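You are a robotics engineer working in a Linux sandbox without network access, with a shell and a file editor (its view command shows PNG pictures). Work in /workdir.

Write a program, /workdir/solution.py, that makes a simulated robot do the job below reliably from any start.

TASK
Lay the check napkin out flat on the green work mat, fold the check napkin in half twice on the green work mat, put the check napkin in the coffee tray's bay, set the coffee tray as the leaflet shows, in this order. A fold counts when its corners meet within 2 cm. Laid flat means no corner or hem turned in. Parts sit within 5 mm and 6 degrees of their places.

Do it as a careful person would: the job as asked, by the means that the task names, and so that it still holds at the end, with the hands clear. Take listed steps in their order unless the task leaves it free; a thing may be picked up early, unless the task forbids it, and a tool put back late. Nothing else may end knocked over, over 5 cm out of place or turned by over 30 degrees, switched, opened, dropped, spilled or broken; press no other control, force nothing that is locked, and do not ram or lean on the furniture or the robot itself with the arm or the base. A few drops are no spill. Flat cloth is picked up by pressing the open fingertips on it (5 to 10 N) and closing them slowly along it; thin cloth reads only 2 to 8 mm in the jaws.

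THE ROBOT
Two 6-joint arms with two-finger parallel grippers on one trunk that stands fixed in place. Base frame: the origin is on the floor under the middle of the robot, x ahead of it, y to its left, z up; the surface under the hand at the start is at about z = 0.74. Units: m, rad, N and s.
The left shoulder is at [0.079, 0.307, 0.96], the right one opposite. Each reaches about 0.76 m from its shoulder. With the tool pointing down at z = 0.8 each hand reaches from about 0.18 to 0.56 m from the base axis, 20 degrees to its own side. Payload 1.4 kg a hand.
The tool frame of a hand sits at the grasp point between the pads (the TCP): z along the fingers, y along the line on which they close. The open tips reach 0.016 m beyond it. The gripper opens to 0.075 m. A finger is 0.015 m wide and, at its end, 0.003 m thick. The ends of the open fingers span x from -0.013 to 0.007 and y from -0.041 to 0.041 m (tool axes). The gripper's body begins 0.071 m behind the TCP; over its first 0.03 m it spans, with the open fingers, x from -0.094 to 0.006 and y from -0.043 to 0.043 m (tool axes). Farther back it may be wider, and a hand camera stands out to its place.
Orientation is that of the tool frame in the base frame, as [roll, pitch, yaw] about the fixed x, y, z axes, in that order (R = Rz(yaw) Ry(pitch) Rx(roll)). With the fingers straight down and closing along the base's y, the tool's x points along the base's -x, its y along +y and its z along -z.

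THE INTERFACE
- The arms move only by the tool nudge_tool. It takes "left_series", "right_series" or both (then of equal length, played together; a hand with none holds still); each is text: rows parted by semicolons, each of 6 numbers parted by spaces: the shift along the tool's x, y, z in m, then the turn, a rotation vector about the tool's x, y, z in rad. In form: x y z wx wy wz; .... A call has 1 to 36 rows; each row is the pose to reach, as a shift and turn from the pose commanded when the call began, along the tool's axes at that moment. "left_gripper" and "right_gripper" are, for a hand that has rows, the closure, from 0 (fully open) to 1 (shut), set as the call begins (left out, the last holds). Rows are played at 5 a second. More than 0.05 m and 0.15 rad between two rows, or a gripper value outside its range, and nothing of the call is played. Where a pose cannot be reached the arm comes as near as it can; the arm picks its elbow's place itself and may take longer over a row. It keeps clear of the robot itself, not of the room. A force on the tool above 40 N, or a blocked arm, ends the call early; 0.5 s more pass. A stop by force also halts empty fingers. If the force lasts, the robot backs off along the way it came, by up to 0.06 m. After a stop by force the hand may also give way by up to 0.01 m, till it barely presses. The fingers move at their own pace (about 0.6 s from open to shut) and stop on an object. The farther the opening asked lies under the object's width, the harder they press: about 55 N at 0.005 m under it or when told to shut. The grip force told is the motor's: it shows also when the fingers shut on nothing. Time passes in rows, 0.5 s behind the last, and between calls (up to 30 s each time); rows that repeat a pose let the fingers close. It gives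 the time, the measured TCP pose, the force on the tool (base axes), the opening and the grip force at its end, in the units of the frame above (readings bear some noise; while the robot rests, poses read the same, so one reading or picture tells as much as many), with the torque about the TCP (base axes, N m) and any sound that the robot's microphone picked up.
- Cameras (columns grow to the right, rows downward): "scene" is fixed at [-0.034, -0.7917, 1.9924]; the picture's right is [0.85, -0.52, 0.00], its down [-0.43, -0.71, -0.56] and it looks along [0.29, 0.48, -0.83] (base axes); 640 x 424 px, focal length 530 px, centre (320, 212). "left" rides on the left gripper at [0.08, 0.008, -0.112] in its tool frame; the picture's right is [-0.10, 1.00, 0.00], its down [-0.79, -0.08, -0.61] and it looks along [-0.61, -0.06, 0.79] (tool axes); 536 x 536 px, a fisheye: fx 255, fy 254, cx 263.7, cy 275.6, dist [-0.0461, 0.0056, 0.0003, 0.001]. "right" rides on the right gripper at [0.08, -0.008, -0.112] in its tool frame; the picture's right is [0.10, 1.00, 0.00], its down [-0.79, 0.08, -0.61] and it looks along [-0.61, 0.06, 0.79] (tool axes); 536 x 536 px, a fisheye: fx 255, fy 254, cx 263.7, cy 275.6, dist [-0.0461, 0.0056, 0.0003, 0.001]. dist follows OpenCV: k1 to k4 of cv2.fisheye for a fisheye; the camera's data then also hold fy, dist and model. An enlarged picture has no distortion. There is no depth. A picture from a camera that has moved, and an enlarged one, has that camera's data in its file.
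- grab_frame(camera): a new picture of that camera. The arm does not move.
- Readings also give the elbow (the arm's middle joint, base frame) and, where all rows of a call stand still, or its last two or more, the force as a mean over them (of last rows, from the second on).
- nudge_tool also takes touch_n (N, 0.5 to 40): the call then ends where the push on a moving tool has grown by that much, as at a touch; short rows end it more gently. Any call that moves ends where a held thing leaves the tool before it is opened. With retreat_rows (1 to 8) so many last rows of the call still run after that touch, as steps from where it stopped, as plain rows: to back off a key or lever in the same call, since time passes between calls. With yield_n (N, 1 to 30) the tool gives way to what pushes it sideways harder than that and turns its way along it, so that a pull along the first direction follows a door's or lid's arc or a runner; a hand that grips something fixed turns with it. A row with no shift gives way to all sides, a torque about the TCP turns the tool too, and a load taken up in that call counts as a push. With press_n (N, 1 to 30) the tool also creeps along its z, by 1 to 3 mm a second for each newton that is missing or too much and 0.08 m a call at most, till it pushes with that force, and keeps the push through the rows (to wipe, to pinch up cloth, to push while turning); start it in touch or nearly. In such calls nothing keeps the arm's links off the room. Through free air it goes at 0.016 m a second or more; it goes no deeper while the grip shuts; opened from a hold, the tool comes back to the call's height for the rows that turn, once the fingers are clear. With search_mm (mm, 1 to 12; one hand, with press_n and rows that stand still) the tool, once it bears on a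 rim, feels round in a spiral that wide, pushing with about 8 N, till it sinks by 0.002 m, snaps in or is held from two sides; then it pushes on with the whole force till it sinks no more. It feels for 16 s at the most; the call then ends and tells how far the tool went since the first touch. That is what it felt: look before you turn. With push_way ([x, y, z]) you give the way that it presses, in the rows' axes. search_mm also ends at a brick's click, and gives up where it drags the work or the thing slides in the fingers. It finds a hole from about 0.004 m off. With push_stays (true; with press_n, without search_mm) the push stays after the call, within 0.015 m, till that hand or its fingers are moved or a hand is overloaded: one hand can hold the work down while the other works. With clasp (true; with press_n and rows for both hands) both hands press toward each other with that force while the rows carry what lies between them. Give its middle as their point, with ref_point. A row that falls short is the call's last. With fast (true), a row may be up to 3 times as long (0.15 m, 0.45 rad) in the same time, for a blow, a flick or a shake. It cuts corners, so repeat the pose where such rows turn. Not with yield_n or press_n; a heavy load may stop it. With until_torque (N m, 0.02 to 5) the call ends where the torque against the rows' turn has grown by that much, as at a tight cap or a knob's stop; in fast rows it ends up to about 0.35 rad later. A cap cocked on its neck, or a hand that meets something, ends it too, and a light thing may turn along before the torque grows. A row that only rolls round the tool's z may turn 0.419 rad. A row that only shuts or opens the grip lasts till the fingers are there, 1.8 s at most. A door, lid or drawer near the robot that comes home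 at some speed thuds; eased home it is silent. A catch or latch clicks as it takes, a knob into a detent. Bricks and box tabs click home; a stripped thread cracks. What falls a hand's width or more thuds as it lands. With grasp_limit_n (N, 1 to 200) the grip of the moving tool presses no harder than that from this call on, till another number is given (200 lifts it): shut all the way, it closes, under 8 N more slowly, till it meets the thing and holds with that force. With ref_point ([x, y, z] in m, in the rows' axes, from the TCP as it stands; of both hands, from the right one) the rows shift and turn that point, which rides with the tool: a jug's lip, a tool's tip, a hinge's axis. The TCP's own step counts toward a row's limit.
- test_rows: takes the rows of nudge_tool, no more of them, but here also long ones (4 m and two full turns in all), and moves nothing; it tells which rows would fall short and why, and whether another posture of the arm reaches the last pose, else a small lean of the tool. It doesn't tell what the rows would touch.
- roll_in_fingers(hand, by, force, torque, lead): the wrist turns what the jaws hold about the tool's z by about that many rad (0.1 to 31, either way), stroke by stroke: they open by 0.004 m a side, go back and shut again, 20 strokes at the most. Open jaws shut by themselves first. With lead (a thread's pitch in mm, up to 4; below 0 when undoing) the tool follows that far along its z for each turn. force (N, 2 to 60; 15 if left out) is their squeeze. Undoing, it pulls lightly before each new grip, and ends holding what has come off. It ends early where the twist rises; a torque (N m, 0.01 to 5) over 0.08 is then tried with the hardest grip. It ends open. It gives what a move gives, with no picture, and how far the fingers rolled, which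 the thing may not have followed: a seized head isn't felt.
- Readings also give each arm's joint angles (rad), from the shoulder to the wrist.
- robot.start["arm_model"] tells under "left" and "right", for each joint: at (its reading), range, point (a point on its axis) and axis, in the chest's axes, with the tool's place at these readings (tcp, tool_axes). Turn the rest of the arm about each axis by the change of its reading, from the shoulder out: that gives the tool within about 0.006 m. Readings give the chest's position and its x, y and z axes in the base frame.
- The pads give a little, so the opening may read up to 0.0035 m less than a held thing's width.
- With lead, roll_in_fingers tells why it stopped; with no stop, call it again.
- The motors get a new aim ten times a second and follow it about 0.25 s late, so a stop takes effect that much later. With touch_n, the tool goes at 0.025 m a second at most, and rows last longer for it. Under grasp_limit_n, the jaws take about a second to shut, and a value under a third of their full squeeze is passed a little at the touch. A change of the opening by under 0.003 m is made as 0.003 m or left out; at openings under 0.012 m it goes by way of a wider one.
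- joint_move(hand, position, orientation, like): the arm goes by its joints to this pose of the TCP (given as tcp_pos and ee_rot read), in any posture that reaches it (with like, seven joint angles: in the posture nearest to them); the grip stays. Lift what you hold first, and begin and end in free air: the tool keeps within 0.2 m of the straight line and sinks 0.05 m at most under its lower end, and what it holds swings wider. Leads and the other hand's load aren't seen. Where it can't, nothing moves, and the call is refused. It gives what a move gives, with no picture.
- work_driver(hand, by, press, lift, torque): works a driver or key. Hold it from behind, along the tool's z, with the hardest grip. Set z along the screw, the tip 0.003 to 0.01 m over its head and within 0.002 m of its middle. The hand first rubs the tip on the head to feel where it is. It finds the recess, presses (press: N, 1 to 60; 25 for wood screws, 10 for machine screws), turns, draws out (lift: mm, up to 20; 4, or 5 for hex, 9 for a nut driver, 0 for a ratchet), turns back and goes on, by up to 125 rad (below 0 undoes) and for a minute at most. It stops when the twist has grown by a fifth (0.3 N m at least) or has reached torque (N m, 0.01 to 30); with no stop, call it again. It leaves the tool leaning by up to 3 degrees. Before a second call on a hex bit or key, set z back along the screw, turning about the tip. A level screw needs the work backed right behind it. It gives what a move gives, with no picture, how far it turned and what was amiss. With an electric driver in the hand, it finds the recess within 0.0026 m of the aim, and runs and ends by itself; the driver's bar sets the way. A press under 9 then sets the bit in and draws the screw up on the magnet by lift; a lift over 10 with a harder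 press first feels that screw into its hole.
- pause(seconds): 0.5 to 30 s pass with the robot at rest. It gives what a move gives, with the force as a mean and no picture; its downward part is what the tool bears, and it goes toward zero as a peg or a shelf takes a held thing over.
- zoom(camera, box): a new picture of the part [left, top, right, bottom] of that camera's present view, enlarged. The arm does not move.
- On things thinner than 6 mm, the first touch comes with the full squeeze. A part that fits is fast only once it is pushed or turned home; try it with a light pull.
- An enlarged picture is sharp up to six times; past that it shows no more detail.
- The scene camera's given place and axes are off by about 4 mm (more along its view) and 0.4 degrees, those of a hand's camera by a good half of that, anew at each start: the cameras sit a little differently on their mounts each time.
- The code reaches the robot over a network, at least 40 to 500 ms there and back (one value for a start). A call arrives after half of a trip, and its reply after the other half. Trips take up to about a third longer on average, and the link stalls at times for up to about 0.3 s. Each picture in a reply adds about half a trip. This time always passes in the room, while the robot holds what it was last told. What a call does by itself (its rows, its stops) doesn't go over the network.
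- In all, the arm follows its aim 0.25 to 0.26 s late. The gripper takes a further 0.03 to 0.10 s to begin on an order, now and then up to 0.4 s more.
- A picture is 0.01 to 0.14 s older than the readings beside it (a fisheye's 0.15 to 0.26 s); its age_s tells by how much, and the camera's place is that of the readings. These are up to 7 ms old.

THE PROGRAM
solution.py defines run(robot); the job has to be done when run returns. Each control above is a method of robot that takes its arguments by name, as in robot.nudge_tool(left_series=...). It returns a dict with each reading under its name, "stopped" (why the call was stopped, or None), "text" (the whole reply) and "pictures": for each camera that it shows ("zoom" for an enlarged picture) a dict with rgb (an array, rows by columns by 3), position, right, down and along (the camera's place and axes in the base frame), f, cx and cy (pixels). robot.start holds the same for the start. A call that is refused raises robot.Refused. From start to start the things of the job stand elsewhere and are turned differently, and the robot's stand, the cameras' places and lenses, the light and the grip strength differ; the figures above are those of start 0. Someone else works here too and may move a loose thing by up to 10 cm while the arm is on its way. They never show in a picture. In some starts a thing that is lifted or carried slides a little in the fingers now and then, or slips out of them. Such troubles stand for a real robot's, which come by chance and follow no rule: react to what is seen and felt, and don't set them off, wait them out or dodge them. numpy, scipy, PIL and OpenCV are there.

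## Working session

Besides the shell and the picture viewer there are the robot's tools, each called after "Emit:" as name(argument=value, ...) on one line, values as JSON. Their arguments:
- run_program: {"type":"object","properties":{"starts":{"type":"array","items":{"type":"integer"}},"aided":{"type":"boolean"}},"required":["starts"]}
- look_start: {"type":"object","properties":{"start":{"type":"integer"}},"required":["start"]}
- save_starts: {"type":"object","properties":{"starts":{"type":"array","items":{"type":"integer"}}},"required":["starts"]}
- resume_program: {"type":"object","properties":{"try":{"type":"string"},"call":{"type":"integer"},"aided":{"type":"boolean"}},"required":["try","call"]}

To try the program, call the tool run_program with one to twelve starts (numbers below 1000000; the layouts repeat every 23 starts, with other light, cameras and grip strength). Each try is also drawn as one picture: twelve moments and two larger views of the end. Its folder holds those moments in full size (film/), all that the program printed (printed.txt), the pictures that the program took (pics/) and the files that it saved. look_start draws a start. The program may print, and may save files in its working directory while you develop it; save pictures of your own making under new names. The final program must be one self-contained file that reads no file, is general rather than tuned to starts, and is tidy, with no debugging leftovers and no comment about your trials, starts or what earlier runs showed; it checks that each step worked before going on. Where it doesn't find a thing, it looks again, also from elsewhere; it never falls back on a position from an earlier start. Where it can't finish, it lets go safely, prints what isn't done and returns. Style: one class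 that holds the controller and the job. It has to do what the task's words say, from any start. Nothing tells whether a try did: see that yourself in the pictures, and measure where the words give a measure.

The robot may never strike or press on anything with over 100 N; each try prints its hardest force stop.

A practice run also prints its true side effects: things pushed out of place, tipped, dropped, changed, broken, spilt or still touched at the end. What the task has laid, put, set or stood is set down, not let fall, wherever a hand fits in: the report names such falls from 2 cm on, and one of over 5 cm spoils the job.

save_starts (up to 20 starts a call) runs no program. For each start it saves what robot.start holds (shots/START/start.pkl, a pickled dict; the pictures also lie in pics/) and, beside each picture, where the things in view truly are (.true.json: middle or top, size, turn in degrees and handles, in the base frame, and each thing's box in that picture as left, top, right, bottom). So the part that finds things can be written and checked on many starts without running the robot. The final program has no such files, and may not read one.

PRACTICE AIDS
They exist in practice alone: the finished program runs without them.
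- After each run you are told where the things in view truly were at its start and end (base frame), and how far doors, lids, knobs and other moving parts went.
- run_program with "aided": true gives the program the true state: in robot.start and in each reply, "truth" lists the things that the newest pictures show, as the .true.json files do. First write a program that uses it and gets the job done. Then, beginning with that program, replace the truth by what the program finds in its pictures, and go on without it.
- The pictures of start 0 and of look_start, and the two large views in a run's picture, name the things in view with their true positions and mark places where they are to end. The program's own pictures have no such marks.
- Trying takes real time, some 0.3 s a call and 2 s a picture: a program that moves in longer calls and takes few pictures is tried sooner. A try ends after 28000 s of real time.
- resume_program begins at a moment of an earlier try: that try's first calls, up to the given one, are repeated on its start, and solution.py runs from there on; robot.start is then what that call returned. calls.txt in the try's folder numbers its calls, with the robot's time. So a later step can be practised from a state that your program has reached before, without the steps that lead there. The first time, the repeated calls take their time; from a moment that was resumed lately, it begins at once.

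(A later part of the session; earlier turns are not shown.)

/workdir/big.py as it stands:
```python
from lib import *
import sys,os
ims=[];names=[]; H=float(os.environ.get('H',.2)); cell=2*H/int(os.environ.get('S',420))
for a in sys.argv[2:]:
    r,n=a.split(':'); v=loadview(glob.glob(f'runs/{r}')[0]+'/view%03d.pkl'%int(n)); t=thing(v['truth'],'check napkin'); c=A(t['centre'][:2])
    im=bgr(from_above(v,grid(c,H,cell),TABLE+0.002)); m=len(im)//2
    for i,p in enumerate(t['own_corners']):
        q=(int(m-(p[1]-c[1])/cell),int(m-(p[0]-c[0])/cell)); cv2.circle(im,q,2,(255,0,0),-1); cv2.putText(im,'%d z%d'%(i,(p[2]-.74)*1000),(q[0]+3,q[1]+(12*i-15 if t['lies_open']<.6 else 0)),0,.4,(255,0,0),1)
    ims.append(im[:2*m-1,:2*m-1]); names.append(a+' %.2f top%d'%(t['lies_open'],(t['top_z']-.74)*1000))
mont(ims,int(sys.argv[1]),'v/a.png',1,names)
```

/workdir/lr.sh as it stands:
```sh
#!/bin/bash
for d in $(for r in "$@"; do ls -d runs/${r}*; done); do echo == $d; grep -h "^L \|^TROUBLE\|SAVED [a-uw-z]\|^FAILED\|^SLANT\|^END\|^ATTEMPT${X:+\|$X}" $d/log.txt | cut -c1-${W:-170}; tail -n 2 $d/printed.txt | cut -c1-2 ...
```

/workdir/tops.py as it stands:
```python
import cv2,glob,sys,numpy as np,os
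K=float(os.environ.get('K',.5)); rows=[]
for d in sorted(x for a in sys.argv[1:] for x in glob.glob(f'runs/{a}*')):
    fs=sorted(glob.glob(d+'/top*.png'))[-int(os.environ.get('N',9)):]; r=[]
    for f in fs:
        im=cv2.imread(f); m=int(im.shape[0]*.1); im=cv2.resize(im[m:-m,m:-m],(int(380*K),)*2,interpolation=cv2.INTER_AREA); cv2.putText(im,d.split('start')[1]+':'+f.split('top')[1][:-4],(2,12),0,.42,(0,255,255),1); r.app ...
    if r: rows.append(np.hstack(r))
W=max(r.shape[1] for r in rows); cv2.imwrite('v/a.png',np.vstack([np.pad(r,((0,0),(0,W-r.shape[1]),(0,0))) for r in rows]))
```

```bash
cd /workdir; W=150 ./lr.sh 082 | grep -v "^L down\|^L swept\|^L stroked"; K=.5 python3 tops.py 082
```

```text
== runs/082_start1
L folds None open 0.2 y [117, 0, -106, -20] x [31, 0, -117, 38] z [3, 0, 1, 11] D [44, 121, 137, 158, 178, 268] top 75 hz 298 t 42.8
L folds None open 0.57 y [144, 0, -299, -127] x [-195, 0, -134, -53] z [1, 1, 1, 9] D [138, 190, 242, 306, 328, 447] top 23 hz 301 t 84.6
L folds 0 open 0.97 y [4, 0, -334, -325] x [-322, 0, 10, -321] z [1, 1, 1, 1] D [322, 329, 331, 334, 457, 474] top 7 hz 298 t 131.9
L folds None open 0.51 y [11, 0, -334, -322] x [-14, 0, 3, 1] z [1, 1, 1, 1] D [12, 18, 322, 333, 334, 345] top 14 hz 297 t 164.4
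L folds 0 open 0.99 y [-3, 0, -334, -334] x [-328, 0, 8, -324] z [1, 1, 1, 2] D [328, 331, 332, 334, 465, 472] top 5 hz 300 t 208.4
L folds 1 open 0.51 y [4, 0, -334, -328] x [-1, 0, 2, -1] z [1, 1, 2, 1] D [4, 7, 328, 332, 334, 338] top 9 hz 299 t 243.2
SLANT -2
L folds 2 open 0.25 y [57, 0, 5, 11] x [2, 0, 4, 2] z [6, 16, 2, 1] D [6, 15, 19, 46, 52, 58] top 29 hz 299 t 286.0
L bay open 0.24 y [-1, 0, -3, 9] x [55, 0, 8, 10] z [21, 13, 7, 7] D [10, 12, 15, 48, 49, 56] top 34 hz 300 t 316.7
SAVED bay call 215 clock 316.7
== runs/082_start2
L folds None open 0.2 y [117, 0, -106, -20] x [31, 0, -117, 38] z [3, 0, 1, 11] D [44, 121, 137, 158, 178, 268] top 75 hz 296 t 42.9
L folds None open 0.45 y [155, 0, -187, -120] x [-179, 0, -207, -41] z [7, 1, 1, 1] D [127, 179, 237, 279, 308, 343] top 24 hz 302 t 86.8
L folds None open 0.78 y [-70, 0, -289, -326] x [-321, 0, -37, -222] z [1, 1, 1, 2] D [189, 274, 291, 329, 359, 394] top 29 hz 299 t 136.4
TROUBLE stopped in row 20 (left hand): the arm was blocked (arm near the other arm); the commanded pose is now the measured one []
FAILED stopped in row 20 (left hand): the arm was blocked (arm near the other arm); the commanded pose is now the measured one
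L folds None open 0.74 y [-4, 0, -242, -230] x [-272, 0, -19, -228] z [1, 1, 1, 1] D [209, 230, 243, 272, 324, 347] top 26 hz 297 t 189.0
L folds None open 0.53 y [203, 0, -141, 16] x [-234, 0, -243, -123] z [1, 5, 8, 1] D [124, 198, 217, 281, 310, 344] top 24 hz 301 t 221.4
TROUBLE an arm fell short [('right hand out of reach, approached as far as the arm can', 'row 20 (row 20: the arm would meet the other arm; short by 0
FAILED an arm fell short
L folds None open 0.78 y [203, 0, -23, 267] x [-7, 0, -330, -246] z [6, 2, 1, 2] D [203, 247, 302, 331, 363, 394] top 23 hz 337 t 276.3
TROUBLE stopped in row 20 (left hand): the arm was blocked (arm near the other arm); the commanded pose is now the measured one []
FAILED stopped in row 20 (left hand): the arm was blocked (arm near the other arm); the commanded pose is now the measured one
L folds None open 0.75 y [272, 0, -22, 241] x [-21, 0, -312, -249] z [1, 3, 5, 2] D [230, 270, 273, 313, 347, 414] top 31 hz 298 t 327.4
L folds None open 0.48 y [129, 0, -263, -38] x [-231, 0, -198, -96] z [2, 7, 2, 1] D [103, 215, 247, 265, 329, 393] top 26 hz 301 t 366.1
L folds None open 0.92 y [-2, 0, -325, -316] x [-313, 0, 19, -299] z [1, 1, 8, 5] D [313, 314, 318, 326, 435, 463] top 11 hz 300 t 412.9
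END Traceback (most recent call last):
== runs/082_start4
L folds None open 0.19 y [118, 0, -95, -7] x [30, 0, -119, 31] z [3, 0, 1, 30] D [44, 122, 128, 152, 176, 260] top 71 hz 296 t 42.5
L folds None open 0.53 y [162, 0, -234, -126] x [-185, 0, -143, -71] z [1, 1, 3, 6] D [130, 145, 246, 274, 310, 398] top 25 hz 299 t 90.2
L folds None open 0.96 y [36, 0, -306, -290] x [-315, 0, 12, -313] z [1, 1, 1, 1] D [306, 317, 325, 326, 427, 473] top 10 hz 300 t 137.6
L folds None open 0.96 y [39, 0, -310, -269] x [-324, 0, -29, -318] z [3, 0, 1, 1] D [292, 308, 311, 326, 417, 457] top 15 hz 297 t 188.5
L folds 0 open 0.96 y [11, 0, -328, -318] x [-318, 0, 6, -319] z [7, 1, 1, 1] D [318, 325, 328, 329, 450, 469] top 12 hz 300 t 238.2
L folds None open 0.5 y [15, 0, -327, -313] x [-1, 0, -18, -3] z [1, 5, 3, 7] D [16, 21, 313, 328, 328, 342] top 12 hz 297 t 273.9
L folds 0 open 0.99 y [-1, 0, -337, -329] x [-327, 0, 3, -330] z [2, 1, 1, 1] D [327, 328, 333, 337, 466, 471] top 7 hz 298 t 324.3
L folds 1 open 0.51 y [3, 0, -336, -329] x [-2, 0, -5, -5] z [1, 2, 1, 1] D [4, 7, 329, 332, 336, 339] top 9 hz 296 t 354.2
SLANT -0
L folds 2 open 0.26 y [11, 0, -50, -43] x [-1, 0, 1, 2] z [14, 17, 1, 1] D [7, 11, 46, 53, 56, 62] top 17 hz 301 t 398.6
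L bay open 0.25 y [-4, 0, -1, -2] x [12, 0, -52, -45] z [19, 20, 7, 7] D [7, 13, 47, 54, 58, 65] top 22 hz 300 t 431.4
SAVED bay call 261 clock 431.4
== runs/082_start5
L folds None open 0.2 y [117, 0, -106, -20] x [31, 0, -117, 38] z [3, 0, 1, 11] D [44, 121, 137, 158, 178, 268] top 75 hz 298 t 38.0
L folds None open 0.57 y [171, 0, -273, -117] x [-203, 0, -188, -71] z [1, 2, 1, 2] D [137, 195, 265, 317, 331, 444] top 22 hz 303 t 78.6
L folds None open 0.95 y [3, 0, -336, -327] x [-316, 0, 11, -317] z [1, 3, 1, 1] D [316, 328, 330, 336, 455, 471] top 24 hz 298 t 123.5
L folds None open 0.86 y [22, 0, -331, -286] x [-312, 0, -36, -319] z [3, 3, 1, 1] D [287, 308, 313, 333, 428, 448] top 27 hz 299 t 170.1
L folds None open 0.89 y [-4, 0, -330, -327] x [-302, 0, 11, -313] z [1, 3, 1, 1] D [302, 323, 324, 330, 452, 453] top 28 hz 300 t 216.6
L folds None open 0.84 y [-1, 0, -312, -304] x [-265, 0, 37, -280] z [1, 2, 1, 1] D [265, 303, 314, 317, 413, 434] top 28 hz 297 t 264.1
L folds None open 0.87 y [22, 0, -296, -295] x [-261, 0, 34, -295] z [1, 1, 1, 1] D [262, 298, 319, 329, 417, 434] top 26 hz 300 t 308.4
TROUBLE an arm fell short [('right hand out of reach, approached as far as the arm can', 'row 19 (row 19: the arm would meet the other arm; short by 0
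FAILED an arm fell short
L folds None open 0.8 y [-80, 0, -287, -221] x [-242, 0, -19, -283] z [2, 1, 1, 3] D [147, 255, 272, 288, 304, 359] top 24 hz 337 t 359.6
TROUBLE an arm fell short [('left hand out of reach, approached as far as the arm can', 'row 4 (row 4: the arm would meet the other arm; short by 0.00
FAILED an arm fell short
L folds None open 0.62 y [-47, 0, -211, -174] x [-270, 0, -12, -250] z [1, 1, 1, 10] D [129, 211, 241, 274, 305, 306] top 33 hz 300 t 407.7
END Traceback (most recent call last):
== runs/082_start7
L folds None open 0.26 y [120, 0, -105, -44] x [4, 0, -138, 24] z [1, 0, 1, 16] D [53, 120, 166, 173, 174, 266] top 56 hz 300 t 42.4
L folds None open 0.61 y [174, 0, -276, -100] x [-244, 0, -182, -87] z [11, 1, 1, 6] D [133, 200, 300, 316, 331, 454] top 18 hz 302 t 86.8
L folds None open 0.96 y [1, 0, -325, -324] x [-321, 0, 9, -313] z [14, 1, 1, 1] D [321, 322, 325, 325, 450, 464] top 14 hz 299 t 138.1
L folds None open 0.94 y [21, 0, -320, -272] x [-327, 0, -14, -330] z [1, 1, 1, 1] D [293, 320, 320, 328, 428, 463] top 15 hz 298 t 189.1
L folds None open 0.88 y [-13, 0, -329, -317] x [-295, 0, 17, -316] z [6, 5, 1, 1] D [295, 305, 329, 333, 444, 448] top 29 hz 300 t 240.8
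L folds None open 0.88 y [22, 0, -280, -277] x [-273, 0, 14, -289] z [1, 1, 1, 1] D [274, 280, 299, 303, 400, 417] top 23 hz 298 t 292.8
L folds None open 0.89 y [11, 0, -310, -306] x [-279, 0, 28, -297] z [1, 1, 1, 1] D [279, 311, 318, 325, 426, 444] top 27 hz 299 t 344.5
L folds None open 0.84 y [8, 0, -304, -293] x [-275, 0, -12, -284] z [2, 1, 4, 1] D [272, 275, 301, 304, 408, 408] top 27 hz 297 t 396.6
FAILED a pinch came up empty
L folds None open 0.82 y [33, 0, -266, -267] x [-285, 0, -22, -287] z [1, 1, 5, 1] D [265, 267, 287, 300, 392, 398] top 27 hz 299 t 437.5
TROUBLE an arm fell short [('left hand out of reach, approached as far as the arm can', 'row 19 (row 19: the arm would meet the other arm; short by 0.
FAILED an arm fell short
END Traceback (most recent call last):
```

View /workdir/v/a.png

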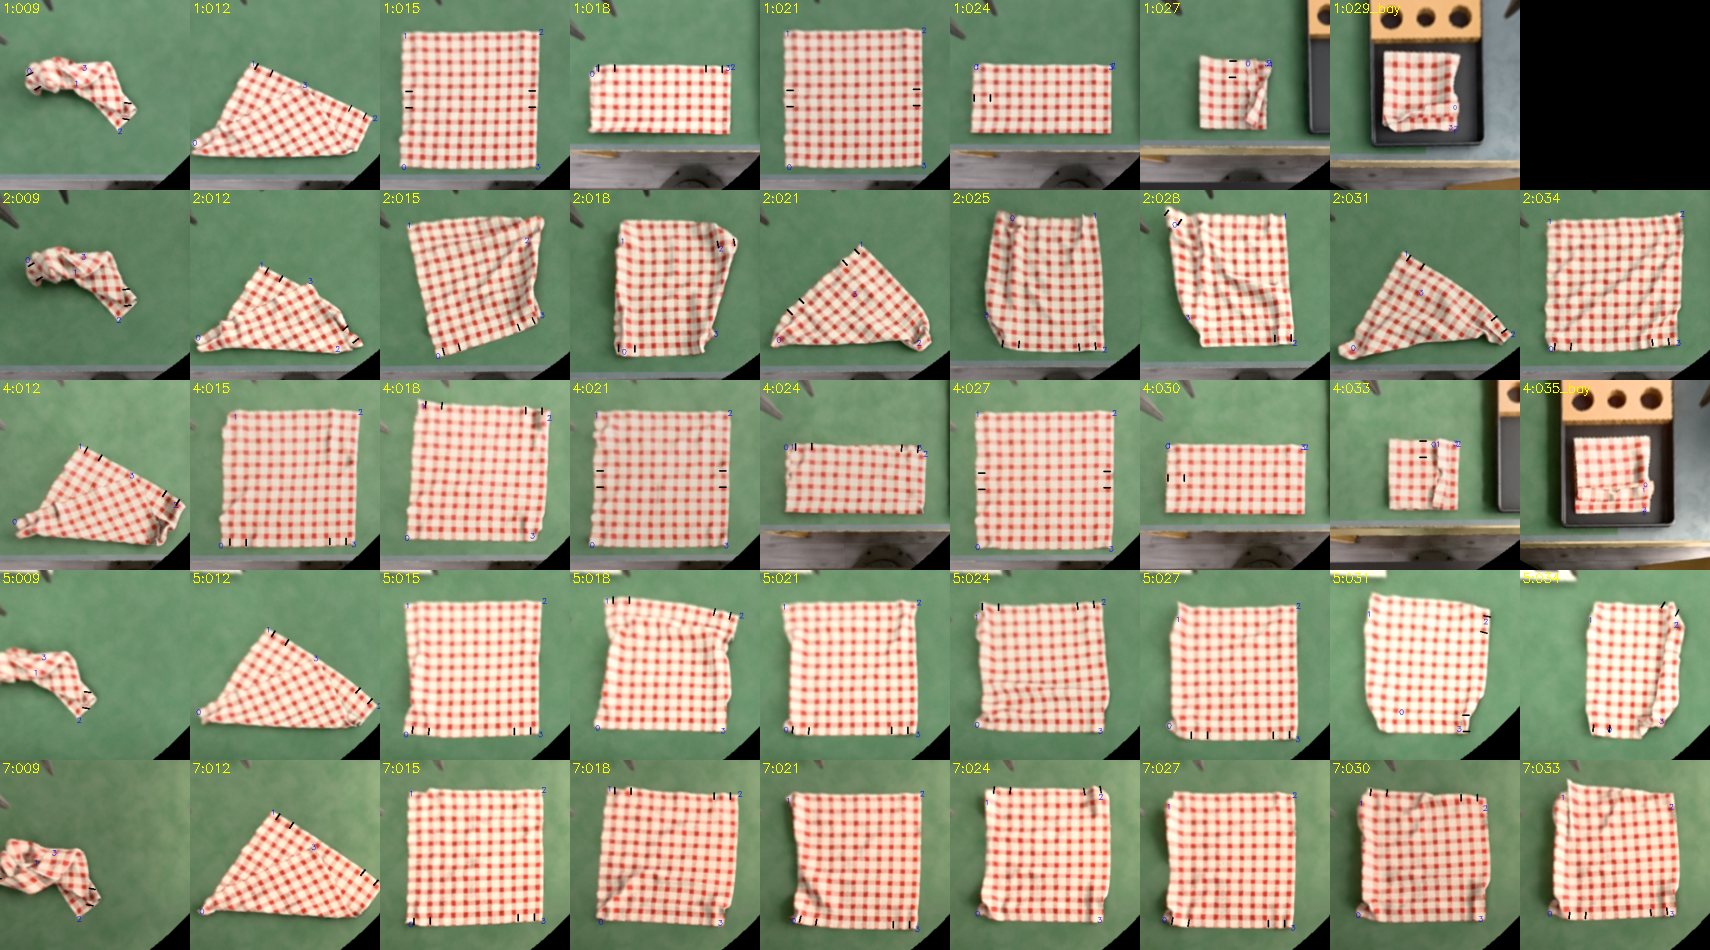

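```bash
cd /workdir
grep -h "SAVED v\(12\|15\|21\|24\|27\|30\) " runs/082_start{1,2,4,5,7}/log.txt | awk '{printf "%s/%s ",$2,$4}'; echo; for s in 1 4; do grep -A45 "^SLANT" runs/082_start$s/log.txt | grep "^L \|glide\|fold_over<\|^W\|SHIFT" | cut -c1-150; done; H=.2 S=400 python3 big.py 4 082_start1:15 082_start4:15 082_start5:15 082_start7:15
```

```text
v12/60 v15/89 v21/139 v24/163 v27/194 v12/62 v15/92 v21/145 v12/56 v15/84 v21/142 v24/164 v27/193 v30/208 v12/51 v15/79 v21/137 v24/167 v27/195 v12/52 v15/86 v21/147 v24/178 v27/208 v30/238 
SHIFT right [-0.0016 -0.0058] 0.9827283
SHIFT right [ 0.001 -0.004] 0.9769081
W [0.0023]
  fold_over<do_napkin c181 t 270.7 672 r [ 0.374 -0.178  0.752] err [-3.  1. -1.] F [-0.1, -0.4, 2.6] w 0.0023 58.5
L down open 0.24 y [5, 0, -72, -67] x [-5, 0, 13, 10] z [4, 16, 2, 1] D [6, 14, 69, 74, 74, 79] top 39 hz 12 t 270.7
  glide<fold_over c183 t 273.0 676 r [ 0.372 -0.185  0.75 ] err [-4.  0. -5.] F [0.7, 0.5, 0.0] w 0.0502 0.1
  glide<fold_over c184 t 274.0 678 r [ 0.375 -0.208  0.755] err [-2.  1. -2.] F [1.7, 0.1, -1.3] w 0.0502 0.2
  glide<fold_over c185 t 275.0 682 r [ 0.375 -0.233  0.755] err [-1.  1. -1.] F [1.9, 0.5, -0.7] w 0.0502 0.1
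  glide<fold_over c186 t 276.2 686 r [ 0.374 -0.265  0.754] err [-2. -1. -1.] F [2.0, 0.4, 0.5] w 0.0502 0.3
L swept open 0.24 y [26, 0, -45, -39] x [-2, 0, 8, 5] z [5, 23, 3, 1] D [7, 32, 45, 50, 65, 72] top 29 hz 13 t 276.2
  fold_over<do_napkin c187 t 277.8 688 r [ 0.438 -0.174  0.757] err [-1.  2. -1.] F [1.3, 0.4, -0.1] w 0.0 42.8
  glide<fold_over c188 t 278.7 690 r [ 0.437 -0.185  0.753] err [-1.  1. -2.] F [1.1, 0.7, 0.9] w 0.0 42.6
  glide<fold_over c189 t 279.7 693 r [ 0.434 -0.2    0.749] err [-4.  1. -6.] F [1.4, 0.4, -1.2] w 0.0 42.9
  glide<fold_over c190 t 280.7 697 r [ 0.438 -0.216  0.754] err [-1.  0. -3.] F [2.2, 1.0, -0.1] w 0.0 42.6
L stroked open 0.25 y [56, 0, 4, 10] x [2, 0, 5, 3] z [6, 18, 2, 1] D [6, 17, 20, 46, 52, 57] top 29 hz 14 t 280.7
  fold_over<do_napkin c192 t 283.6 704 r [ 0.438 -0.217  0.854] err [-2. -1. -1.] F [-0.7, -0.4, -2.2] w 0.0 42.5
L folds 2 open 0.25 y [57, 0, 5, 11] x [2, 0, 4, 2] z [6, 16, 2, 1] D [6, 15, 19, 46, 52, 58] top 29 hz 299 t 286.0
SHIFT right [-0.003 -0.003] 0.9840104
SHIFT right [-0.0037 -0.002 ] 0.98175347
W [0.0075]
  fold_over<do_napkin c227 t 382.8 926 r [ 0.372 -0.184  0.753] err [-2.  1. -0.] F [-0.1, 0.4, 0.7] w 0.0075 23.4
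L down open 0.26 y [16, 0, -79, -73] x [-7, 0, 10, 11] z [6, 23, 1, 1] D [6, 24, 77, 83, 91, 97] top 34 hz 12 t 382.8
  glide<fold_over c229 t 384.9 938 r [ 0.371 -0.19   0.751] err [-3.  1. -5.] F [1.9, 0.0, -0.6] w 0.0496 0.1
  glide<fold_over c230 t 386.0 941 r [ 0.374 -0.215  0.756] err [ 0.  1. -1.] F [1.5, 0.9, -0.2] w 0.0496 0.0
  glide<fold_over c231 t 387.1 945 r [ 0.374 -0.24   0.756] err [0. 0. 0.] F [1.9, 0.4, -0.4] w 0.0496 0.0
  glide<fold_over c232 t 388.5 948 r [ 0.372 -0.27   0.754] err [-1.  0.  0.] F [0.8, 1.0, -1.2] w 0.0496 0.0
L swept open 0.26 y [11, 0, -50, -43] x [-1, 0, 1, 1] z [15, 18, 1, 1] D [7, 11, 46, 53, 56, 63] top 18 hz 14 t 388.5
  fold_over<do_napkin c233 t 390.2 952 r [ 0.437 -0.181  0.758] err [2. 1. 0.] F [-0.2, 0.6, 0.3] w 0.0 46.0
  glide<fold_over c234 t 391.2 959 r [ 0.437 -0.191  0.753] err [ 1.  1. -0.] F [-1.6, -1.1, 1.1] w 0.0 45.9
  glide<fold_over c235 t 392.4 967 r [ 0.433 -0.207  0.748] err [-3.  0. -5.] F [2.4, 0.4, -0.6] w 0.0 46.1
  glide<fold_over c236 t 393.6 973 r [ 0.437 -0.221  0.755] err [ 1.  1. -1.] F [-0.4, 0.5, -0.7] w 0.0 46.1
L stroked open 0.26 y [11, 0, -50, -43] x [-1, 0, 1, 1] z [14, 17, 1, 1] D [7, 11, 46, 53, 56, 62] top 17 hz 15 t 393.6
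  fold_over<do_napkin c238 t 396.1 986 r [ 0.439 -0.224  0.854] err [ 1. -2. -1.] F [-1.4, -0.3, -0.9] w 0.0 45.9
L folds 2 open 0.26 y [11, 0, -50, -43] x [-1, 0, 1, 2] z [14, 17, 1, 1] D [7, 11, 46, 53, 56, 62] top 17 hz 301 t 398.6
```

View /workdir/v/a.png

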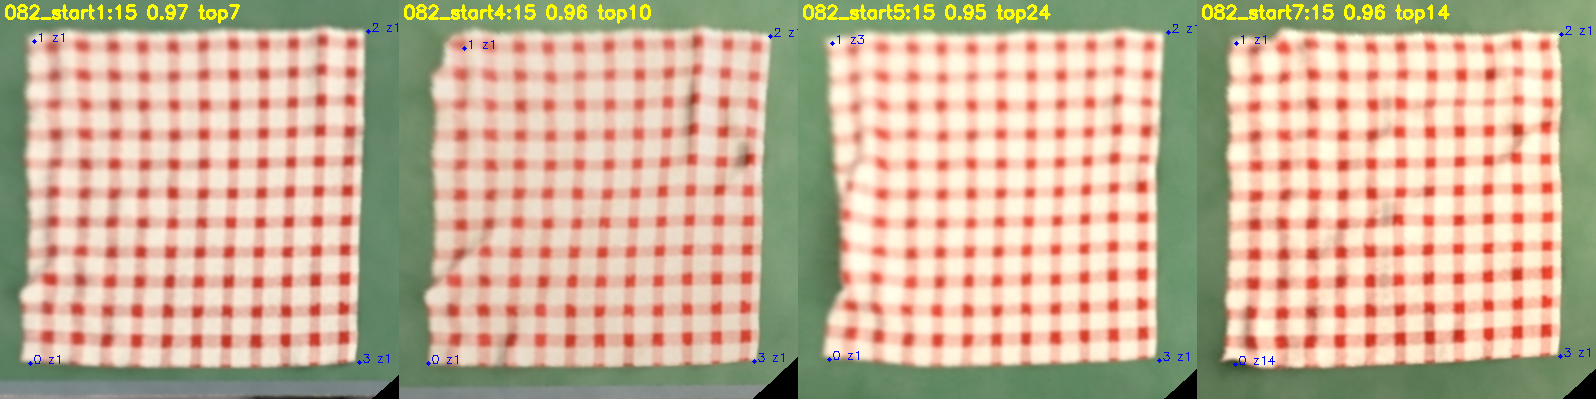

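```bash
cd /workdir && for r in 072 073 074 075; do echo $r; grep -h "^L \|^W\|SHIFT\|glide\|mirror\|fold" runs/$r*/log.txt | cut -c1-150 | head -24; done; ls runs/075*/ | head -30; grep -n "def run" -B60 -A14 runs/075*/solution.py 2>/dev/null | tail -80
```

```text
072
L start y [5, 0, 8, -18] x [-2, 0, -2, 0] z [1, 4, 11, 13] y1 0.036 max 26 top 38 hand [ 0.286 -0.115  1.041] 0.05
L pressed y [5, 0, 7, -18] x [-2, 0, -2, 0] z [1, 4, 11, 11] y1 0.036 max 25 top 38 hand [ 0.432 -0.038  0.741] 0.05
L closed y [6, 0, 9, -16] x [-2, 0, -2, -2] z [1, 2, 8, 10] y1 0.030 max 25 top 19 hand [ 0.431 -0.028  0.742] 0.0289
L opened y [5, 0, 8, -17] x [-2, 0, -3, 1] z [1, 2, 7, 10] y1 0.046 max 25 top 20 hand [ 0.43  -0.025  0.742] 0.0494
L inch y [6, 0, 9, -14] x [-2, 0, -3, 1] z [1, 2, 7, 10] y1 0.046 max 23 top 20 hand [ 0.332 -0.109  1.04 ] 0.0497
L pressed y [6, 0, 9, -15] x [-2, 0, -2, 1] z [1, 2, 7, 10] y1 0.046 max 24 top 20 hand [ 0.43  -0.023  0.742] 0.0497
L closed y [5, 0, 8, -15] x [-1, 0, -2, 0] z [1, 2, 7, 10] y1 0.042 max 23 top 19 hand [ 0.429 -0.018  0.742] 0.0375
L opened y [5, 0, 8, -15] x [-2, 0, -3, 1] z [1, 2, 7, 10] y1 0.049 max 23 top 19 hand [ 0.429 -0.018  0.743] 0.0502
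L inch y [5, 0, 9, -14] x [-2, 0, -4, 1] z [1, 2, 6, 10] y1 0.049 max 23 top 19 hand [ 0.331 -0.097  1.042] 0.0502
SHIFT right [-0.0028 -0.006 ] 0.9834075
W [0.0027]
L up y [5, 0, 9, -15] x [-2, 0, -4, 0] z [1, 2, 6, 10] y1 0.050 max 24 top 39 hand [ 0.38  -0.072  0.752] 0.0027
L drag y [8, 0, 9, -15] x [-3, 0, -5, -1] z [1, 2, 7, 9] y1 -0.284 max 24 top 86 hand [ 0.397 -0.396  0.799] 0.0027
L in y [13, 0, 4, -18] x [-1, 0, -3, 1] z [7, 9, 12, 15] y1 -0.456 max 32 top 52 hand [ 0.402 -0.591  0.766] 0.0027
L open y [13, 0, 3, -18] x [-1, 0, -3, 1] z [7, 9, 12, 16] y1 -0.455 max 32 top 32 hand [ 0.402 -0.591  0.765] 0.0605
L bay y [13, 0, 3, -18] x [-1, 0, -3, 1] z [7, 9, 12, 16] y1 -0.455 max 32 top 28 hand [ 0.306 -0.485  1.041] 0.0605
L pressed y [13, 0, 3, -18] x [-1, 0, -3, 1] z [7, 9, 14, 15] y1 -0.455 max 32 top 28 hand [ 0.448 -0.527  0.747] 0.0505
L closed y [13, 0, 3, -16] x [0, 0, -3, -2] z [7, 9, 13, 13] y1 -0.461 max 29 top 28 hand [ 0.449 -0.521  0.748] 0.0289
L opened y [12, 0, 3, -18] x [-2, 0, -3, 0] z [7, 9, 13, 15] y1 -0.443 max 31 top 26 hand [ 0.45  -0.515  0.748] 0.0494
L inch y [13, 0, 4, -17] x [-2, 0, -3, 0] z [7, 9, 12, 15] y1 -0.443 max 31 top 25 hand [ 0.344 -0.463  1.043] 0.0497
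073
L start y [5, 0, 8, -18] x [-2, 0, -2, 0] z [1, 4, 11, 13] y1 0.036 max 26 top 38 hand [ 0.286 -0.115  1.041] 0.05
L pressed y [5, 0, 7, -19] x [-2, 0, -2, 0] z [1, 4, 12, 14] y1 0.036 max 27 top 38 hand [ 0.435 -0.023  0.743] 0.0
L slid y [5, 0, 7, -18] x [-3, 0, -4, 2] z [2, 5, 11, 14] y1 0.057 max 26 top 36 hand [0.436 0.    0.744] 0.0
L slide y [5, 0, 8, -17] x [-3, 0, -4, 2] z [1, 3, 8, 12] y1 0.057 max 26 top 36 hand [ 0.339 -0.094  1.037] 0.0
L pressed y [5, 0, 7, -18] x [-3, 0, -4, 2] z [1, 3, 9, 13] y1 0.057 max 26 top 36 hand [ 0.431 -0.001  0.742] 0.0
L slid y [5, 0, 8, -18] x [-3, 0, -4, 3] z [1, 3, 8, 13] y1 0.065 max 27 top 35 hand [0.429 0.012 0.742] 0.0
L slide y [5, 0, 8, -16] x [-3, 0, -4, 3] z [1, 2, 7, 12] y1 0.065 max 25 top 35 hand [ 0.337 -0.076  1.039] 0.0
074
L start y [-3, 0, 5, -3] x [-2, 0, -7, -18] z [1, 1, 7, 10] y1 0.036 max 20 top 19 hand [ 0.285 -0.114  1.04 ] 0.0497
SHIFT right [-0.0042 -0.0028] 0.9743228
W [0.0035]
L up y [-8, 0, 4, 16] x [-4, 0, -19, -36] z [19, 16, 43, 43] y1 0.004 max 47 top 43 hand [ 0.411 -0.04   0.753] 0.0035
L drag y [5, 0, 27, 41] x [-4, 0, 6, 14] z [63, 60, 91, 98] y1 -0.436 max 57 top 97 hand [ 0.399 -0.398  0.803] 0.0035
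L in y [4, 0, 16, 35] x [-5, 0, 0, 9] z [18, 14, 53, 58] y1 -0.619 max 56 top 58 hand [ 0.401 -0.59   0.766] 0.0035
L open y [5, 0, -1, 9] x [-18, 0, 0, 2] z [7, 7, 10, 11] y1 -0.622 max 20 top 31 hand [ 0.402 -0.592  0.766] 0.0597
L bay y [5, 0, -1, 9] x [-18, 0, 0, 2] z [7, 7, 10, 11] y1 -0.622 max 20 top 31 hand [ 0.304 -0.485  1.041] 0.0597
  glide<farcarry c198 t 301.5 76 r [ 0.401 -0.554  0.76 ] err [-0.  1. -1.] F [-1.2, 1.3, 0.9] w 0.0 38.1
L glide y [5, 0, -1, 9] x [-18, 0, 0, 2] z [7, 7, 10, 11] y1 -0.622 max 20 top 31 hand [ 0.401 -0.554  0.76 ] 0.0
  glide<farcarry c199 t 302.5 77 r [ 0.401 -0.583  0.762] err [-1.  1.  1.] F [-3.4, 2.2, 0.4] w 0.0 38.2
L glide y [5, 0, -1, 9] x [-18, 0, 0, 2] z [7, 7, 10, 11] y1 -0.622 max 20 top 31 hand [ 0.401 -0.583  0.762] 0.0
  glide<farcarry c200 t 303.7 79 r [ 0.401 -0.613  0.761] err [-2.  0.  0.] F [-2.5, 2.8, 0.5] w 0.0 38.4
L glide y [4, 0, -1, 7] x [-18, 0, 1, 2] z [6, 7, 8, 11] y1 -0.622 max 20 top 28 hand [ 0.401 -0.613  0.761] 0.0
  glide<farcarry c201 t 304.9 81 r [ 0.402 -0.644  0.761] err [-2. -0.  0.] F [-4.0, 3.2, -0.1] w 0.0 38.5
L glide y [4, 0, -1, 7] x [-18, 0, 1, 2] z [7, 7, 8, 12] y1 -0.622 max 20 top 28 hand [ 0.402 -0.644  0.761] 0.0
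L swept y [4, 0, -1, 7] x [-18, 0, 1, 2] z [7, 7, 8, 12] y1 -0.622 max 20 top 28 hand [ 0.304 -0.485  1.041] 0.0
075
  fold2<run c105 t 173.5 3 r [ 0.375 -0.244  0.825] err [-2. -1.  0.] F [0.8, 0.0, 1.6] w 0.0537 0.0
  fold2<run c105 t 173.5 3 l [0.255 0.438 0.97 ] err [-2.  0.  0.] F [-0.9, -1.8, -0.1] w 0.0197 0.1
SHIFT right [-0.002  -0.0063] 0.9870867
SHIFT right [-0.008 -0.004] 0.980851
W [0.003]
L scooped y [8, 0, -309, -299] x [-24, 0, 18, 16] z [18, 5, 2, 1] y1 0.015 max 320 top 34 hand [ 0.372 -0.01   0.746] 0.003
  fold2<run c125 t 200.9 63 r [ 0.376 -0.244  0.751] err [ 0. -1. -1.] F [-0.6, 0.1, 1.9] w 0.003 31.9
L down y [7, 0, -72, -62] x [-12, 0, 11, 9] z [12, 26, 2, 1] y1 -0.222 max 82 top 44 hand [ 0.376 -0.244  0.751] 0.003
  jaws<fold2 c127 t 202.3 70 r [ 0.374 -0.245  0.748] err [-2. -2. -4.] F [-0.3, 0.1, 0.1] w 0.0505 0.0
  glide<fold2 c128 t 203.1 71 r [ 0.374 -0.251  0.748] err [-2. -2. -6.] F [2.0, 0.5, -0.8] w 0.0505 0.0
L glide y [6, 0, -74, -64] x [-10, 0, 8, 6] z [15, 20, 2, 1] y1 -0.220 max 83 top 32 hand [ 0.374 -0.251  0.748] 0.0505
  glide<fold2 c129 t 204.2 74 r [ 0.374 -0.275  0.757] err [-1. -2. -1.] F [2.4, 0.3, -0.7] w 0.0505 0.2
L glide y [15, 0, -52, -42] x [-12, 0, 11, 9] z [36, 41, 2, 1] y1 -0.242 max 78 top 41 hand [ 0.374 -0.275  0.757] 0.0505
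  glide<fold2 c130 t 205.2 78 r [ 0.373 -0.3    0.755] err [-1. -2. -1.] F [1.8, 0.8, -0.1] w 0.0505 0.0
L glide y [15, 0, 5, 15] x [-8, 0, 10, 8] z [29, 5, 1, 1] y1 -0.299 max 34 top 29 hand [ 0.373 -0.3    0.755] 0.0505
  glide<fold2 c131 t 206.4 82 r [ 0.373 -0.329  0.755] err [-1. -1. -0.] F [-0.3, -0.5, 0.5] w 0.0505 0.1
L glide y [15, 0, 5, 15] x [-5, 0, 10, 8] z [26, 5, 1, 1] y1 -0.299 max 30 top 26 hand [ 0.373 -0.329  0.755] 0.0505
  fold2<run c133 t 207.8 84 r [ 0.375 -0.329  0.856] err [ 0. -1.  1.] F [-0.3, 0.2, -0.8] w 0.0505 0.0
L fold2 y [15, 0, 5, 15] x [-5, 0, 10, 8] z [26, 5, 1, 1] y1 -0.299 max 30 top 26 hand [ 0.262 -0.242  1.04 ] 0.0505
SHIFT right [-0.0053  0.0013] 0.97629505
W [0.0051]
L up y [8, 0, 5, 17] x [-11, 0, 7, 4] z [37, 15, 14, 12] y1 -0.296 max 30 top 37 hand [ 0.405 -0.211  0.748] 0.0051
L drag y [15, 0, -4, 0] x [-7, 0, 6, 14] z [74, 51, 50, 41] y1 -0.437 max 41 top 85 hand [ 0.398 -0.399  0.8  ] 0.0046
L in y [6, 0, -2, 3] x [3, 0, 4, 9] z [42, 17, 15, 7] y1 -0.617 max 35 top 52 hand [ 0.403 -0.591  0.767] 0.0046
calls.txt
film
film.png
log.txt
pics
printed.txt
snap001_r_press.png
snap002_r_shut.png
snap003_r_down.png
snap004_r_swept.png
snap005_r_press.png
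snap006_r_shut.png
snap007_r_drag.png
snap008_r_in.png
snap009_r_open.png
snap010_r_swept.png
solution.py
state_bay.pkl
state_v19.pkl
state_v22.pkl
top019.png
top022.png
top024_bay.png
top025_swept.png
view019.pkl
view020.pkl
view021.pkl
view022.pkl
view023.pkl
view024.pkl
1320-    self.travel({hand: standing(landing, 0.085, heading), "left": self.parked("left")}, opening={hand: SCOOP}, hold=1)
1321-    landing = self.refined(hand, napkin, landing) + self.P.get("over", 0.002) * across
1322-    grip = scoop(self,napkin, start, across, 2); lay4(self,'scooped')
1323-    radius = length(landing - grip) / 2
1324-    self.move({hand: [standing(grip + (1 - np.cos(angle)) / 2 * (landing - grip),
1325-                               0.012 + 0.85 * radius * np.sin(angle) ** 1.3, heading)
1326-                      for angle in np.radians([15, 35, 60, 90, 120, 145, 165, 180])]}, pace=0.02)
1327-    self.snap("down"); lay4(self,'down')
1328-    self.jaws({hand: 0.05})
1329-    lean = self.stance(hand, landing + 0.09 * across, [(heading, 0)], (TABLE + 0.01,))[1]
1330-    glide(self,[landing+a*across for a in (.006,.03,.055,.085)],self.P.get("sweep", 0.014),heading,lean)
1331-    self.snap("swept")
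1332-    self.move({hand: self.raised(hand)})
1333-    self.napkin_at = end - NAPKIN / 4 * across
1334-def carry(j,n,tilt=4,pleat=PLEAT,lift=.06):
1335-    h='right'; fold,hems=sorted(side_middles(n),key=lambda m:m[1])[::3]; u=unit(hems-fold)
1336-    grip=scoop(j,n,fold,u,tilt); lay4(j,'up')
1337-    bay,hd=placed(j.tray,[BAY,0]),j.tray[2]; end=bay-(NAPKIN/4-pleat)*way(hd+90)
1338-    j.move({h:[(at_height(grip,TABLE+lift),j.goal[h][1]),standing(end+.19*way(hd+90),lift,hd)]},pace=.022); lay4(j,'drag'); j.snap('drag')
1339-    j.move({h:[standing(end+.04*way(hd+90),lift,hd),standing(end,.026,hd)]},pace=.022); lay4(j,'in'); j.snap('in')
1340-    j.jaws({h:.06}); lay4(j,'open'); j.snap('open'); j.move({h:j.raised(h)}); j.top('right',bay,'bay'); lay4(j,'bay'); j.save('bay')
1341-def iron(j,place,w0,w1,outward,z=.006,force=7,tag='iron'):
1342-    h='right'; hd=j.tray[2]
1343-    j.travel({h:standing(place,.05,hd)},opening={h:w0}); j.settle([h],tries=1); j.snap('above')
1344-    def press(p): j.move({h:standing(p+0.002*unit(p-j.shoulder(h)),z+.002,hd)},pace=.015,push={h:-force*UP},slips=True)
1345-    press(place); lay4(j,'pressed'); j.snap('pressed')
1346-    for w in np.linspace(w0,w1,3)[1:]:
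1347-        press(place+(w-w0)/2*outward); j.jaws({h:w},grasp_limit_n=30,slips=True); lay4(j,'w')
1348-    j.snap('pulled'); j.move({h:j.raised(h)}); j.top('right',placed(j.tray,[BAY,0]),tag); lay4(j,tag)
1349-def inch(j,hemfinger,u,delta,z=.006,force=7,w0=.05,tag='inch',top=None):
1350-    h='right'; hd=heading_of(u)-90; place=hemfinger-w0/2*u
1351-    j.travel({h:standing(place,.05,hd)},opening={h:w0}); j.settle([h],tries=1); j.snap('above')
1352-    def press(p): j.move({h:standing(p+0.002*unit(p-j.shoulder(h)),z+.002,hd)},pace=.015,push={h:-force*UP},slips=True)
1353-    press(place); lay4(j,'pressed')
1354-    for d in (.5,1):
1355-        press(place+d*delta/2*u); j.jaws({h:w0-d*delta},grasp_limit_n=30,slips=True)
1356-    lay4(j,'closed'); j.snap('closed')
1357-    for d in (.5,1):
1358-        press(place+(1+d)*delta/2*u); j.jaws({h:w0-delta+d*delta},grasp_limit_n=30,slips=True)
1359-    lay4(j,'opened'); j.snap('opened'); j.move({h:j.raised(h)}); j.top('right',top if top is not None else place,tag); lay4(j,tag)
1360-def slide(j,p,u,delta,z=.006,force=4,tag='slide'):
1361-    h='right'; hd=heading_of(u)-90
1362-    j.travel({h:standing(p,.05,hd)},opening={h:0}); j.settle([h],tries=1)
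1363-    j.move({h:standing(p,z+.002,hd)},pace=.015,push={h:-force*UP},slips=True); lay4(j,'pressed')
1364-    j.move({h:standing(p+delta*u,z+.002,hd)},pace=.03,push={h:-force*UP},slips=True,hold=2); lay4(j,'slid'); j.snap('slid')
1365-    j.move({h:j.raised(h)}); j.top('right',p,tag); lay4(j,tag)
1366-def glide(j,places,z,*st):
1367-    h='right'; off=0
1368-    for p in places:
1369-        j.move({h:standing(p,z+off,*st)},pace=.015); miss=standing(p,z,*st)[0][2]-j.pose(h)[0][2]; off=np.clip(off+.8*miss,-.004,.008); lay4(j,'glide')
1370-def farcarry(j,n,tilt=3,pleat=PLEAT,lift=.06,aside=0):
1371-    h='right'; near,far=sorted(side_middles(n),key=lambda m:m[0])[::3]; u=unit(near-far); h0=heading_of(u)%360-90
1372-    j.pinch(n,{h:(far+(PLEAT-SCOOP/2)*u+aside*way(h0),h0,0,tilt)},SCOOP,{h:-u}); grip=j.goal[h][0][:2]; lay4(j,'up')
1373-    bay,hd=placed(j.tray,[BAY,0]),j.tray[2]; end=bay-(NAPKIN/4-pleat)*way(hd+90)+aside*way(hd); rim=end+.19*way(hd+90)
1374-    mid=grip+np.clip(length(rim-grip)*.5,0,.1)*unit(rim-grip)+[.03,0]
1375-    j.move({h:[(at_height(grip+[.01,0],TABLE+lift),j.goal[h][1]),standing(mid,lift,(h0+2*hd)/3),standing(rim,lift,hd)]},pace=.022); lay4(j,'drag'); j.snap('drag')
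1376-    j.move({h:[standing(end+.04*way(hd+90),lift,hd),standing(end,.026,hd)]},pace=.022); lay4(j,'in'); j.snap('in')
1377-    j.jaws({h:.06}); lay4(j,'open'); j.snap('open'); j.move({h:j.raised(h)}); j.top('right',bay,'bay'); lay4(j,'bay'); j.save('bay')
1378-    left=way(hd+90)
1379-    j.travel({h:standing(end+.04*left,.023,hd)},opening={h:0}); glide(j,[end+a*left for a in (.034,.005,-.025,-.055)],.021,hd); j.snap('swept'); j.move({h:j.raised(h)}); j.top('right',bay,'swept'); lay4(j,'swept')
1380:def run(robot):
1381-    v=variant(); Y=A([0,1.]); X=A([1.,0])
1382-    if v==74:
1383-        j=resumed(robot,'/workdir/runs/067_start6/state_v27.pkl'); j.P={'snap':('right',)}
1384-        n=j.find_napkin(); lay4(j,'start'); farcarry(j,n)
1385-    if v==75:
1386-        j=resumed(robot,'/workdir/runs/065_start6/state_v18.pkl'); j.P={'snap':('right',),'over':-.006}
1387-        n=j.find_napkin(); fold2(j,n,-1); n=j.find_napkin(); lay4(j,'fold2'); farcarry(j,n)
```

```bash
cd /workdir && H=.23 S=400 python3 big.py 4 082_start1:12 082_start4:12 082_start5:12 082_start2:12; for s in 4 2; do grep -A42 "SAVED v12 " runs/082_start$s/log.txt | grep "hem \|SHIFT\|SPAN\|NAP\|^W" | cut -c1-200; done
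```

```text
  hem 97 11 [(array([0.511, 0.006]), -29, 25), (array([ 0.404, -0.185]), -34, 0)]
  hem 20 73 [(array([0.321, 0.15 ]), 8, 0), (array([ 0.301, -0.125]), 22, 0)]
  hem 19 73 [(array([0.321, 0.155]), 10, 0), (array([ 0.301, -0.128]), 22, 0)]
  hover<spread_by_hem c57 t 94.7 242 l [0.515 0.006 0.828] err [-1.  2.  1.] F [-0.2, 0.0, 1.3] w 0.0399 0.0
  hover<spread_by_hem c57 t 94.7 242 r [ 0.403 -0.185  0.822] err [-0.  0. -3.] F [0.1, 0.3, 1.2] w 0.0401 0.2
SHIFT left [-0.004  -0.0035] 0.9804935
W [0.0019]
SHIFT right [ 0.0035 -0.0018] 0.96306247
W [0.002]
  hang<spread_by_hem c71 t 115.5 310 l [0.448 0.097 1.083] err [ 1. -0. -2.] F [2.5, -2.0, 3.2] w 0.0019 26.5
  hang<spread_by_hem c71 t 115.5 310 r [ 0.448 -0.097  1.082] err [ 0. -0. -3.] F [0.4, -0.9, -0.3] w 0.002 28.8
  hang<spread_by_hem c72 t 116.4 313 l [0.447 0.1   1.084] err [-0. -1. -1.] F [-3.7, 1.2, -2.0] w 0.0019 26.0
  hang<spread_by_hem c72 t 116.4 313 r [ 0.447 -0.101  1.083] err [-1.  0. -2.] F [1.9, 1.6, 2.6] w 0.002 28.6
  hang<spread_by_hem c73 t 117.4 316 l [0.447 0.102 1.08 ] err [-0. -3. -5.] F [1.8, -2.6, 0.8] w 0.0019 26.3
  hang<spread_by_hem c73 t 117.4 316 r [ 0.447 -0.103  1.082] err [-0.  2. -3.] F [1.9, 1.9, 1.5] w 0.002 29.1
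  hang<spread_by_hem c74 t 118.4 319 l [0.447 0.102 1.084] err [-1. -7. -1.] F [0.6, -2.4, 1.4] w 0.0019 26.5
  hang<spread_by_hem c74 t 118.4 319 r [ 0.447 -0.104  1.083] err [-0.  5. -2.] F [0.6, 1.9, -0.4] w 0.002 29.4
SPAN 0.2179649897444734 0.20686542932057078
NAP hang [[0.375, 0.159, 0.792], [0.445, 0.089, 1.055], [0.466, -0.073, 1.042], [0.407, -0.133, 0.775]] 0.12 1.095
  lay<spread_by_hem c75 t 121.0 325 l [0.248 0.1   1.077] err [ 1. -2.  2.] F [1.1, 0.1, 1.5] w 0.0019 26.2
  lay<spread_by_hem c75 t 121.0 325 r [ 0.247 -0.101  1.076] err [-1.  1.  1.] F [0.8, 1.0, 1.7] w 0.002 29.4
  lay<spread_by_hem c76 t 126.0 340 l [0.608 0.099 0.748] err [ 0. -3.  4.] F [-2.7, 0.1, 0.9] w 0.0019 26.3
  lay<spread_by_hem c76 t 126.0 340 r [ 0.609 -0.095  0.747] err [1. 7. 3.] F [2.8, 1.2, -0.1] w 0.002 29.2
  press_on_cloth<spread_by_hem c77 t 127.1 344 l [0.607 0.1   0.745] err [-7. -1.  0.] F [-2.3, 0.3, 8.4] w 0.0019 26.5
  press_on_cloth<spread_by_hem c77 t 127.1 344 r [ 0.608 -0.097  0.744] err [-6.  4. -0.] F [-2.3, -0.8, 7.6] w 0.002 29.3
  hem 71 14 [(array([ 0.483, -0.075]), -29, 30), (array([ 0.336, -0.262]), -50, 0)]
  hover<spread_by_hem c63 t 91.1 236 l [ 0.485 -0.077  0.828] err [-1. -0.  0.] F [1.5, -0.5, 0.5] w 0.0405 0.0
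  hover<spread_by_hem c63 t 91.1 236 r [ 0.336 -0.264  0.822] err [-1. -1. -3.] F [-2.3, 0.6, 0.0] w 0.04 0.1
SHIFT left [ 0.002  -0.0031] 0.9745951
W [0.0018]
SHIFT right [0.0102 0.0011] 0.9497398
W [0.002]
  hang<spread_by_hem c77 t 112.1 316 l [0.445 0.001 1.081] err [ 0. -2. -4.] F [1.3, -1.0, 0.4] w 0.0018 52.9
  hang<spread_by_hem c77 t 112.1 316 r [ 0.445 -0.209  1.083] err [-0.  1. -2.] F [-1.3, 0.4, -1.4] w 0.002 53.3
  hang<spread_by_hem c78 t 113.1 321 l [0.443 0.006 1.083] err [-2. -1. -2.] F [2.3, -1.9, 3.1] w 0.0018 53.2
  hang<spread_by_hem c78 t 113.1 321 r [ 0.445 -0.213  1.084] err [ 0.  1. -1.] F [2.0, 0.6, 1.1] w 0.002 53.7
  hang<spread_by_hem c79 t 114.0 325 l [0.443 0.01  1.084] err [-2. -1. -1.] F [1.1, -2.0, 2.2] w 0.0018 52.9
  hang<spread_by_hem c79 t 114.0 325 r [ 0.445 -0.218  1.083] err [-0. -0. -2.] F [-3.1, -0.4, -3.7] w 0.002 53.2
  hang<spread_by_hem c80 t 114.8 328 l [0.443 0.014 1.084] err [-2. -2. -1.] F [2.4, -1.3, 0.7] w 0.0018 53.6
  hang<spread_by_hem c80 t 114.8 328 r [ 0.447 -0.22   1.08 ] err [ 2.  2. -5.] F [1.8, 0.9, 1.9] w 0.002 53.1
  hang<spread_by_hem c81 t 115.8 331 l [0.445 0.016 1.084] err [-0. -4. -1.] F [-0.4, -1.3, -0.4] w 0.0018 52.7
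  hang<spread_by_hem c81 t 115.8 331 r [ 0.446 -0.224  1.082] err [ 1.  2. -3.] F [1.0, 1.7, 0.1] w 0.002 53.1
  hang<spread_by_hem c82 t 116.7 334 l [0.445 0.017 1.085] err [-0. -6. -0.] F [3.2, -3.4, 1.8] w 0.0018 52.6
  hang<spread_by_hem c82 t 116.7 334 r [ 0.446 -0.225  1.084] err [ 1.  5. -1.] F [3.5, 2.0, 2.7] w 0.002 53.7
SPAN 0.25301833693650966 0.24151820723953682
NAP hang [[0.408, 0.01, 0.789], [0.447, 0.006, 1.054], [0.411, -0.216, 1.055], [0.425, -0.246, 0.841]] 0.15 1.095
  lay<spread_by_hem c83 t 119.2 341 l [0.243 0.014 1.077] err [-2. -2.  2.] F [1.2, -1.3, 1.6] w 0.0018 53.1
  lay<spread_by_hem c83 t 119.2 341 r [ 0.248 -0.22   1.077] err [3. 2. 2.] F [0.0, 0.2, 0.8] w 0.002 53.1
  lay<spread_by_hem c84 t 124.0 359 l [0.608 0.008 0.75 ] err [ 3. -8.  6.] F [3.2, -2.8, 0.4] w 0.0018 53.1
  lay<spread_by_hem c84 t 124.0 359 r [ 0.612 -0.217  0.755] err [ 7.  6. 11.] F [-1.3, 1.6, 4.8] w 0.002 52.8
  press_on_cloth<spread_by_hem c85 t 125.6 364 l [0.608 0.012 0.746] err [-2. -3.  1.] F [-1.2, 0.8, 7.5] w 0.0018 53.3
  press_on_cloth<spread_by_hem c85 t 125.6 364 r [ 0.612 -0.216  0.748] err [1. 6. 3.] F [-1.1, 1.2, 7.4] w 0.002 53.1
```

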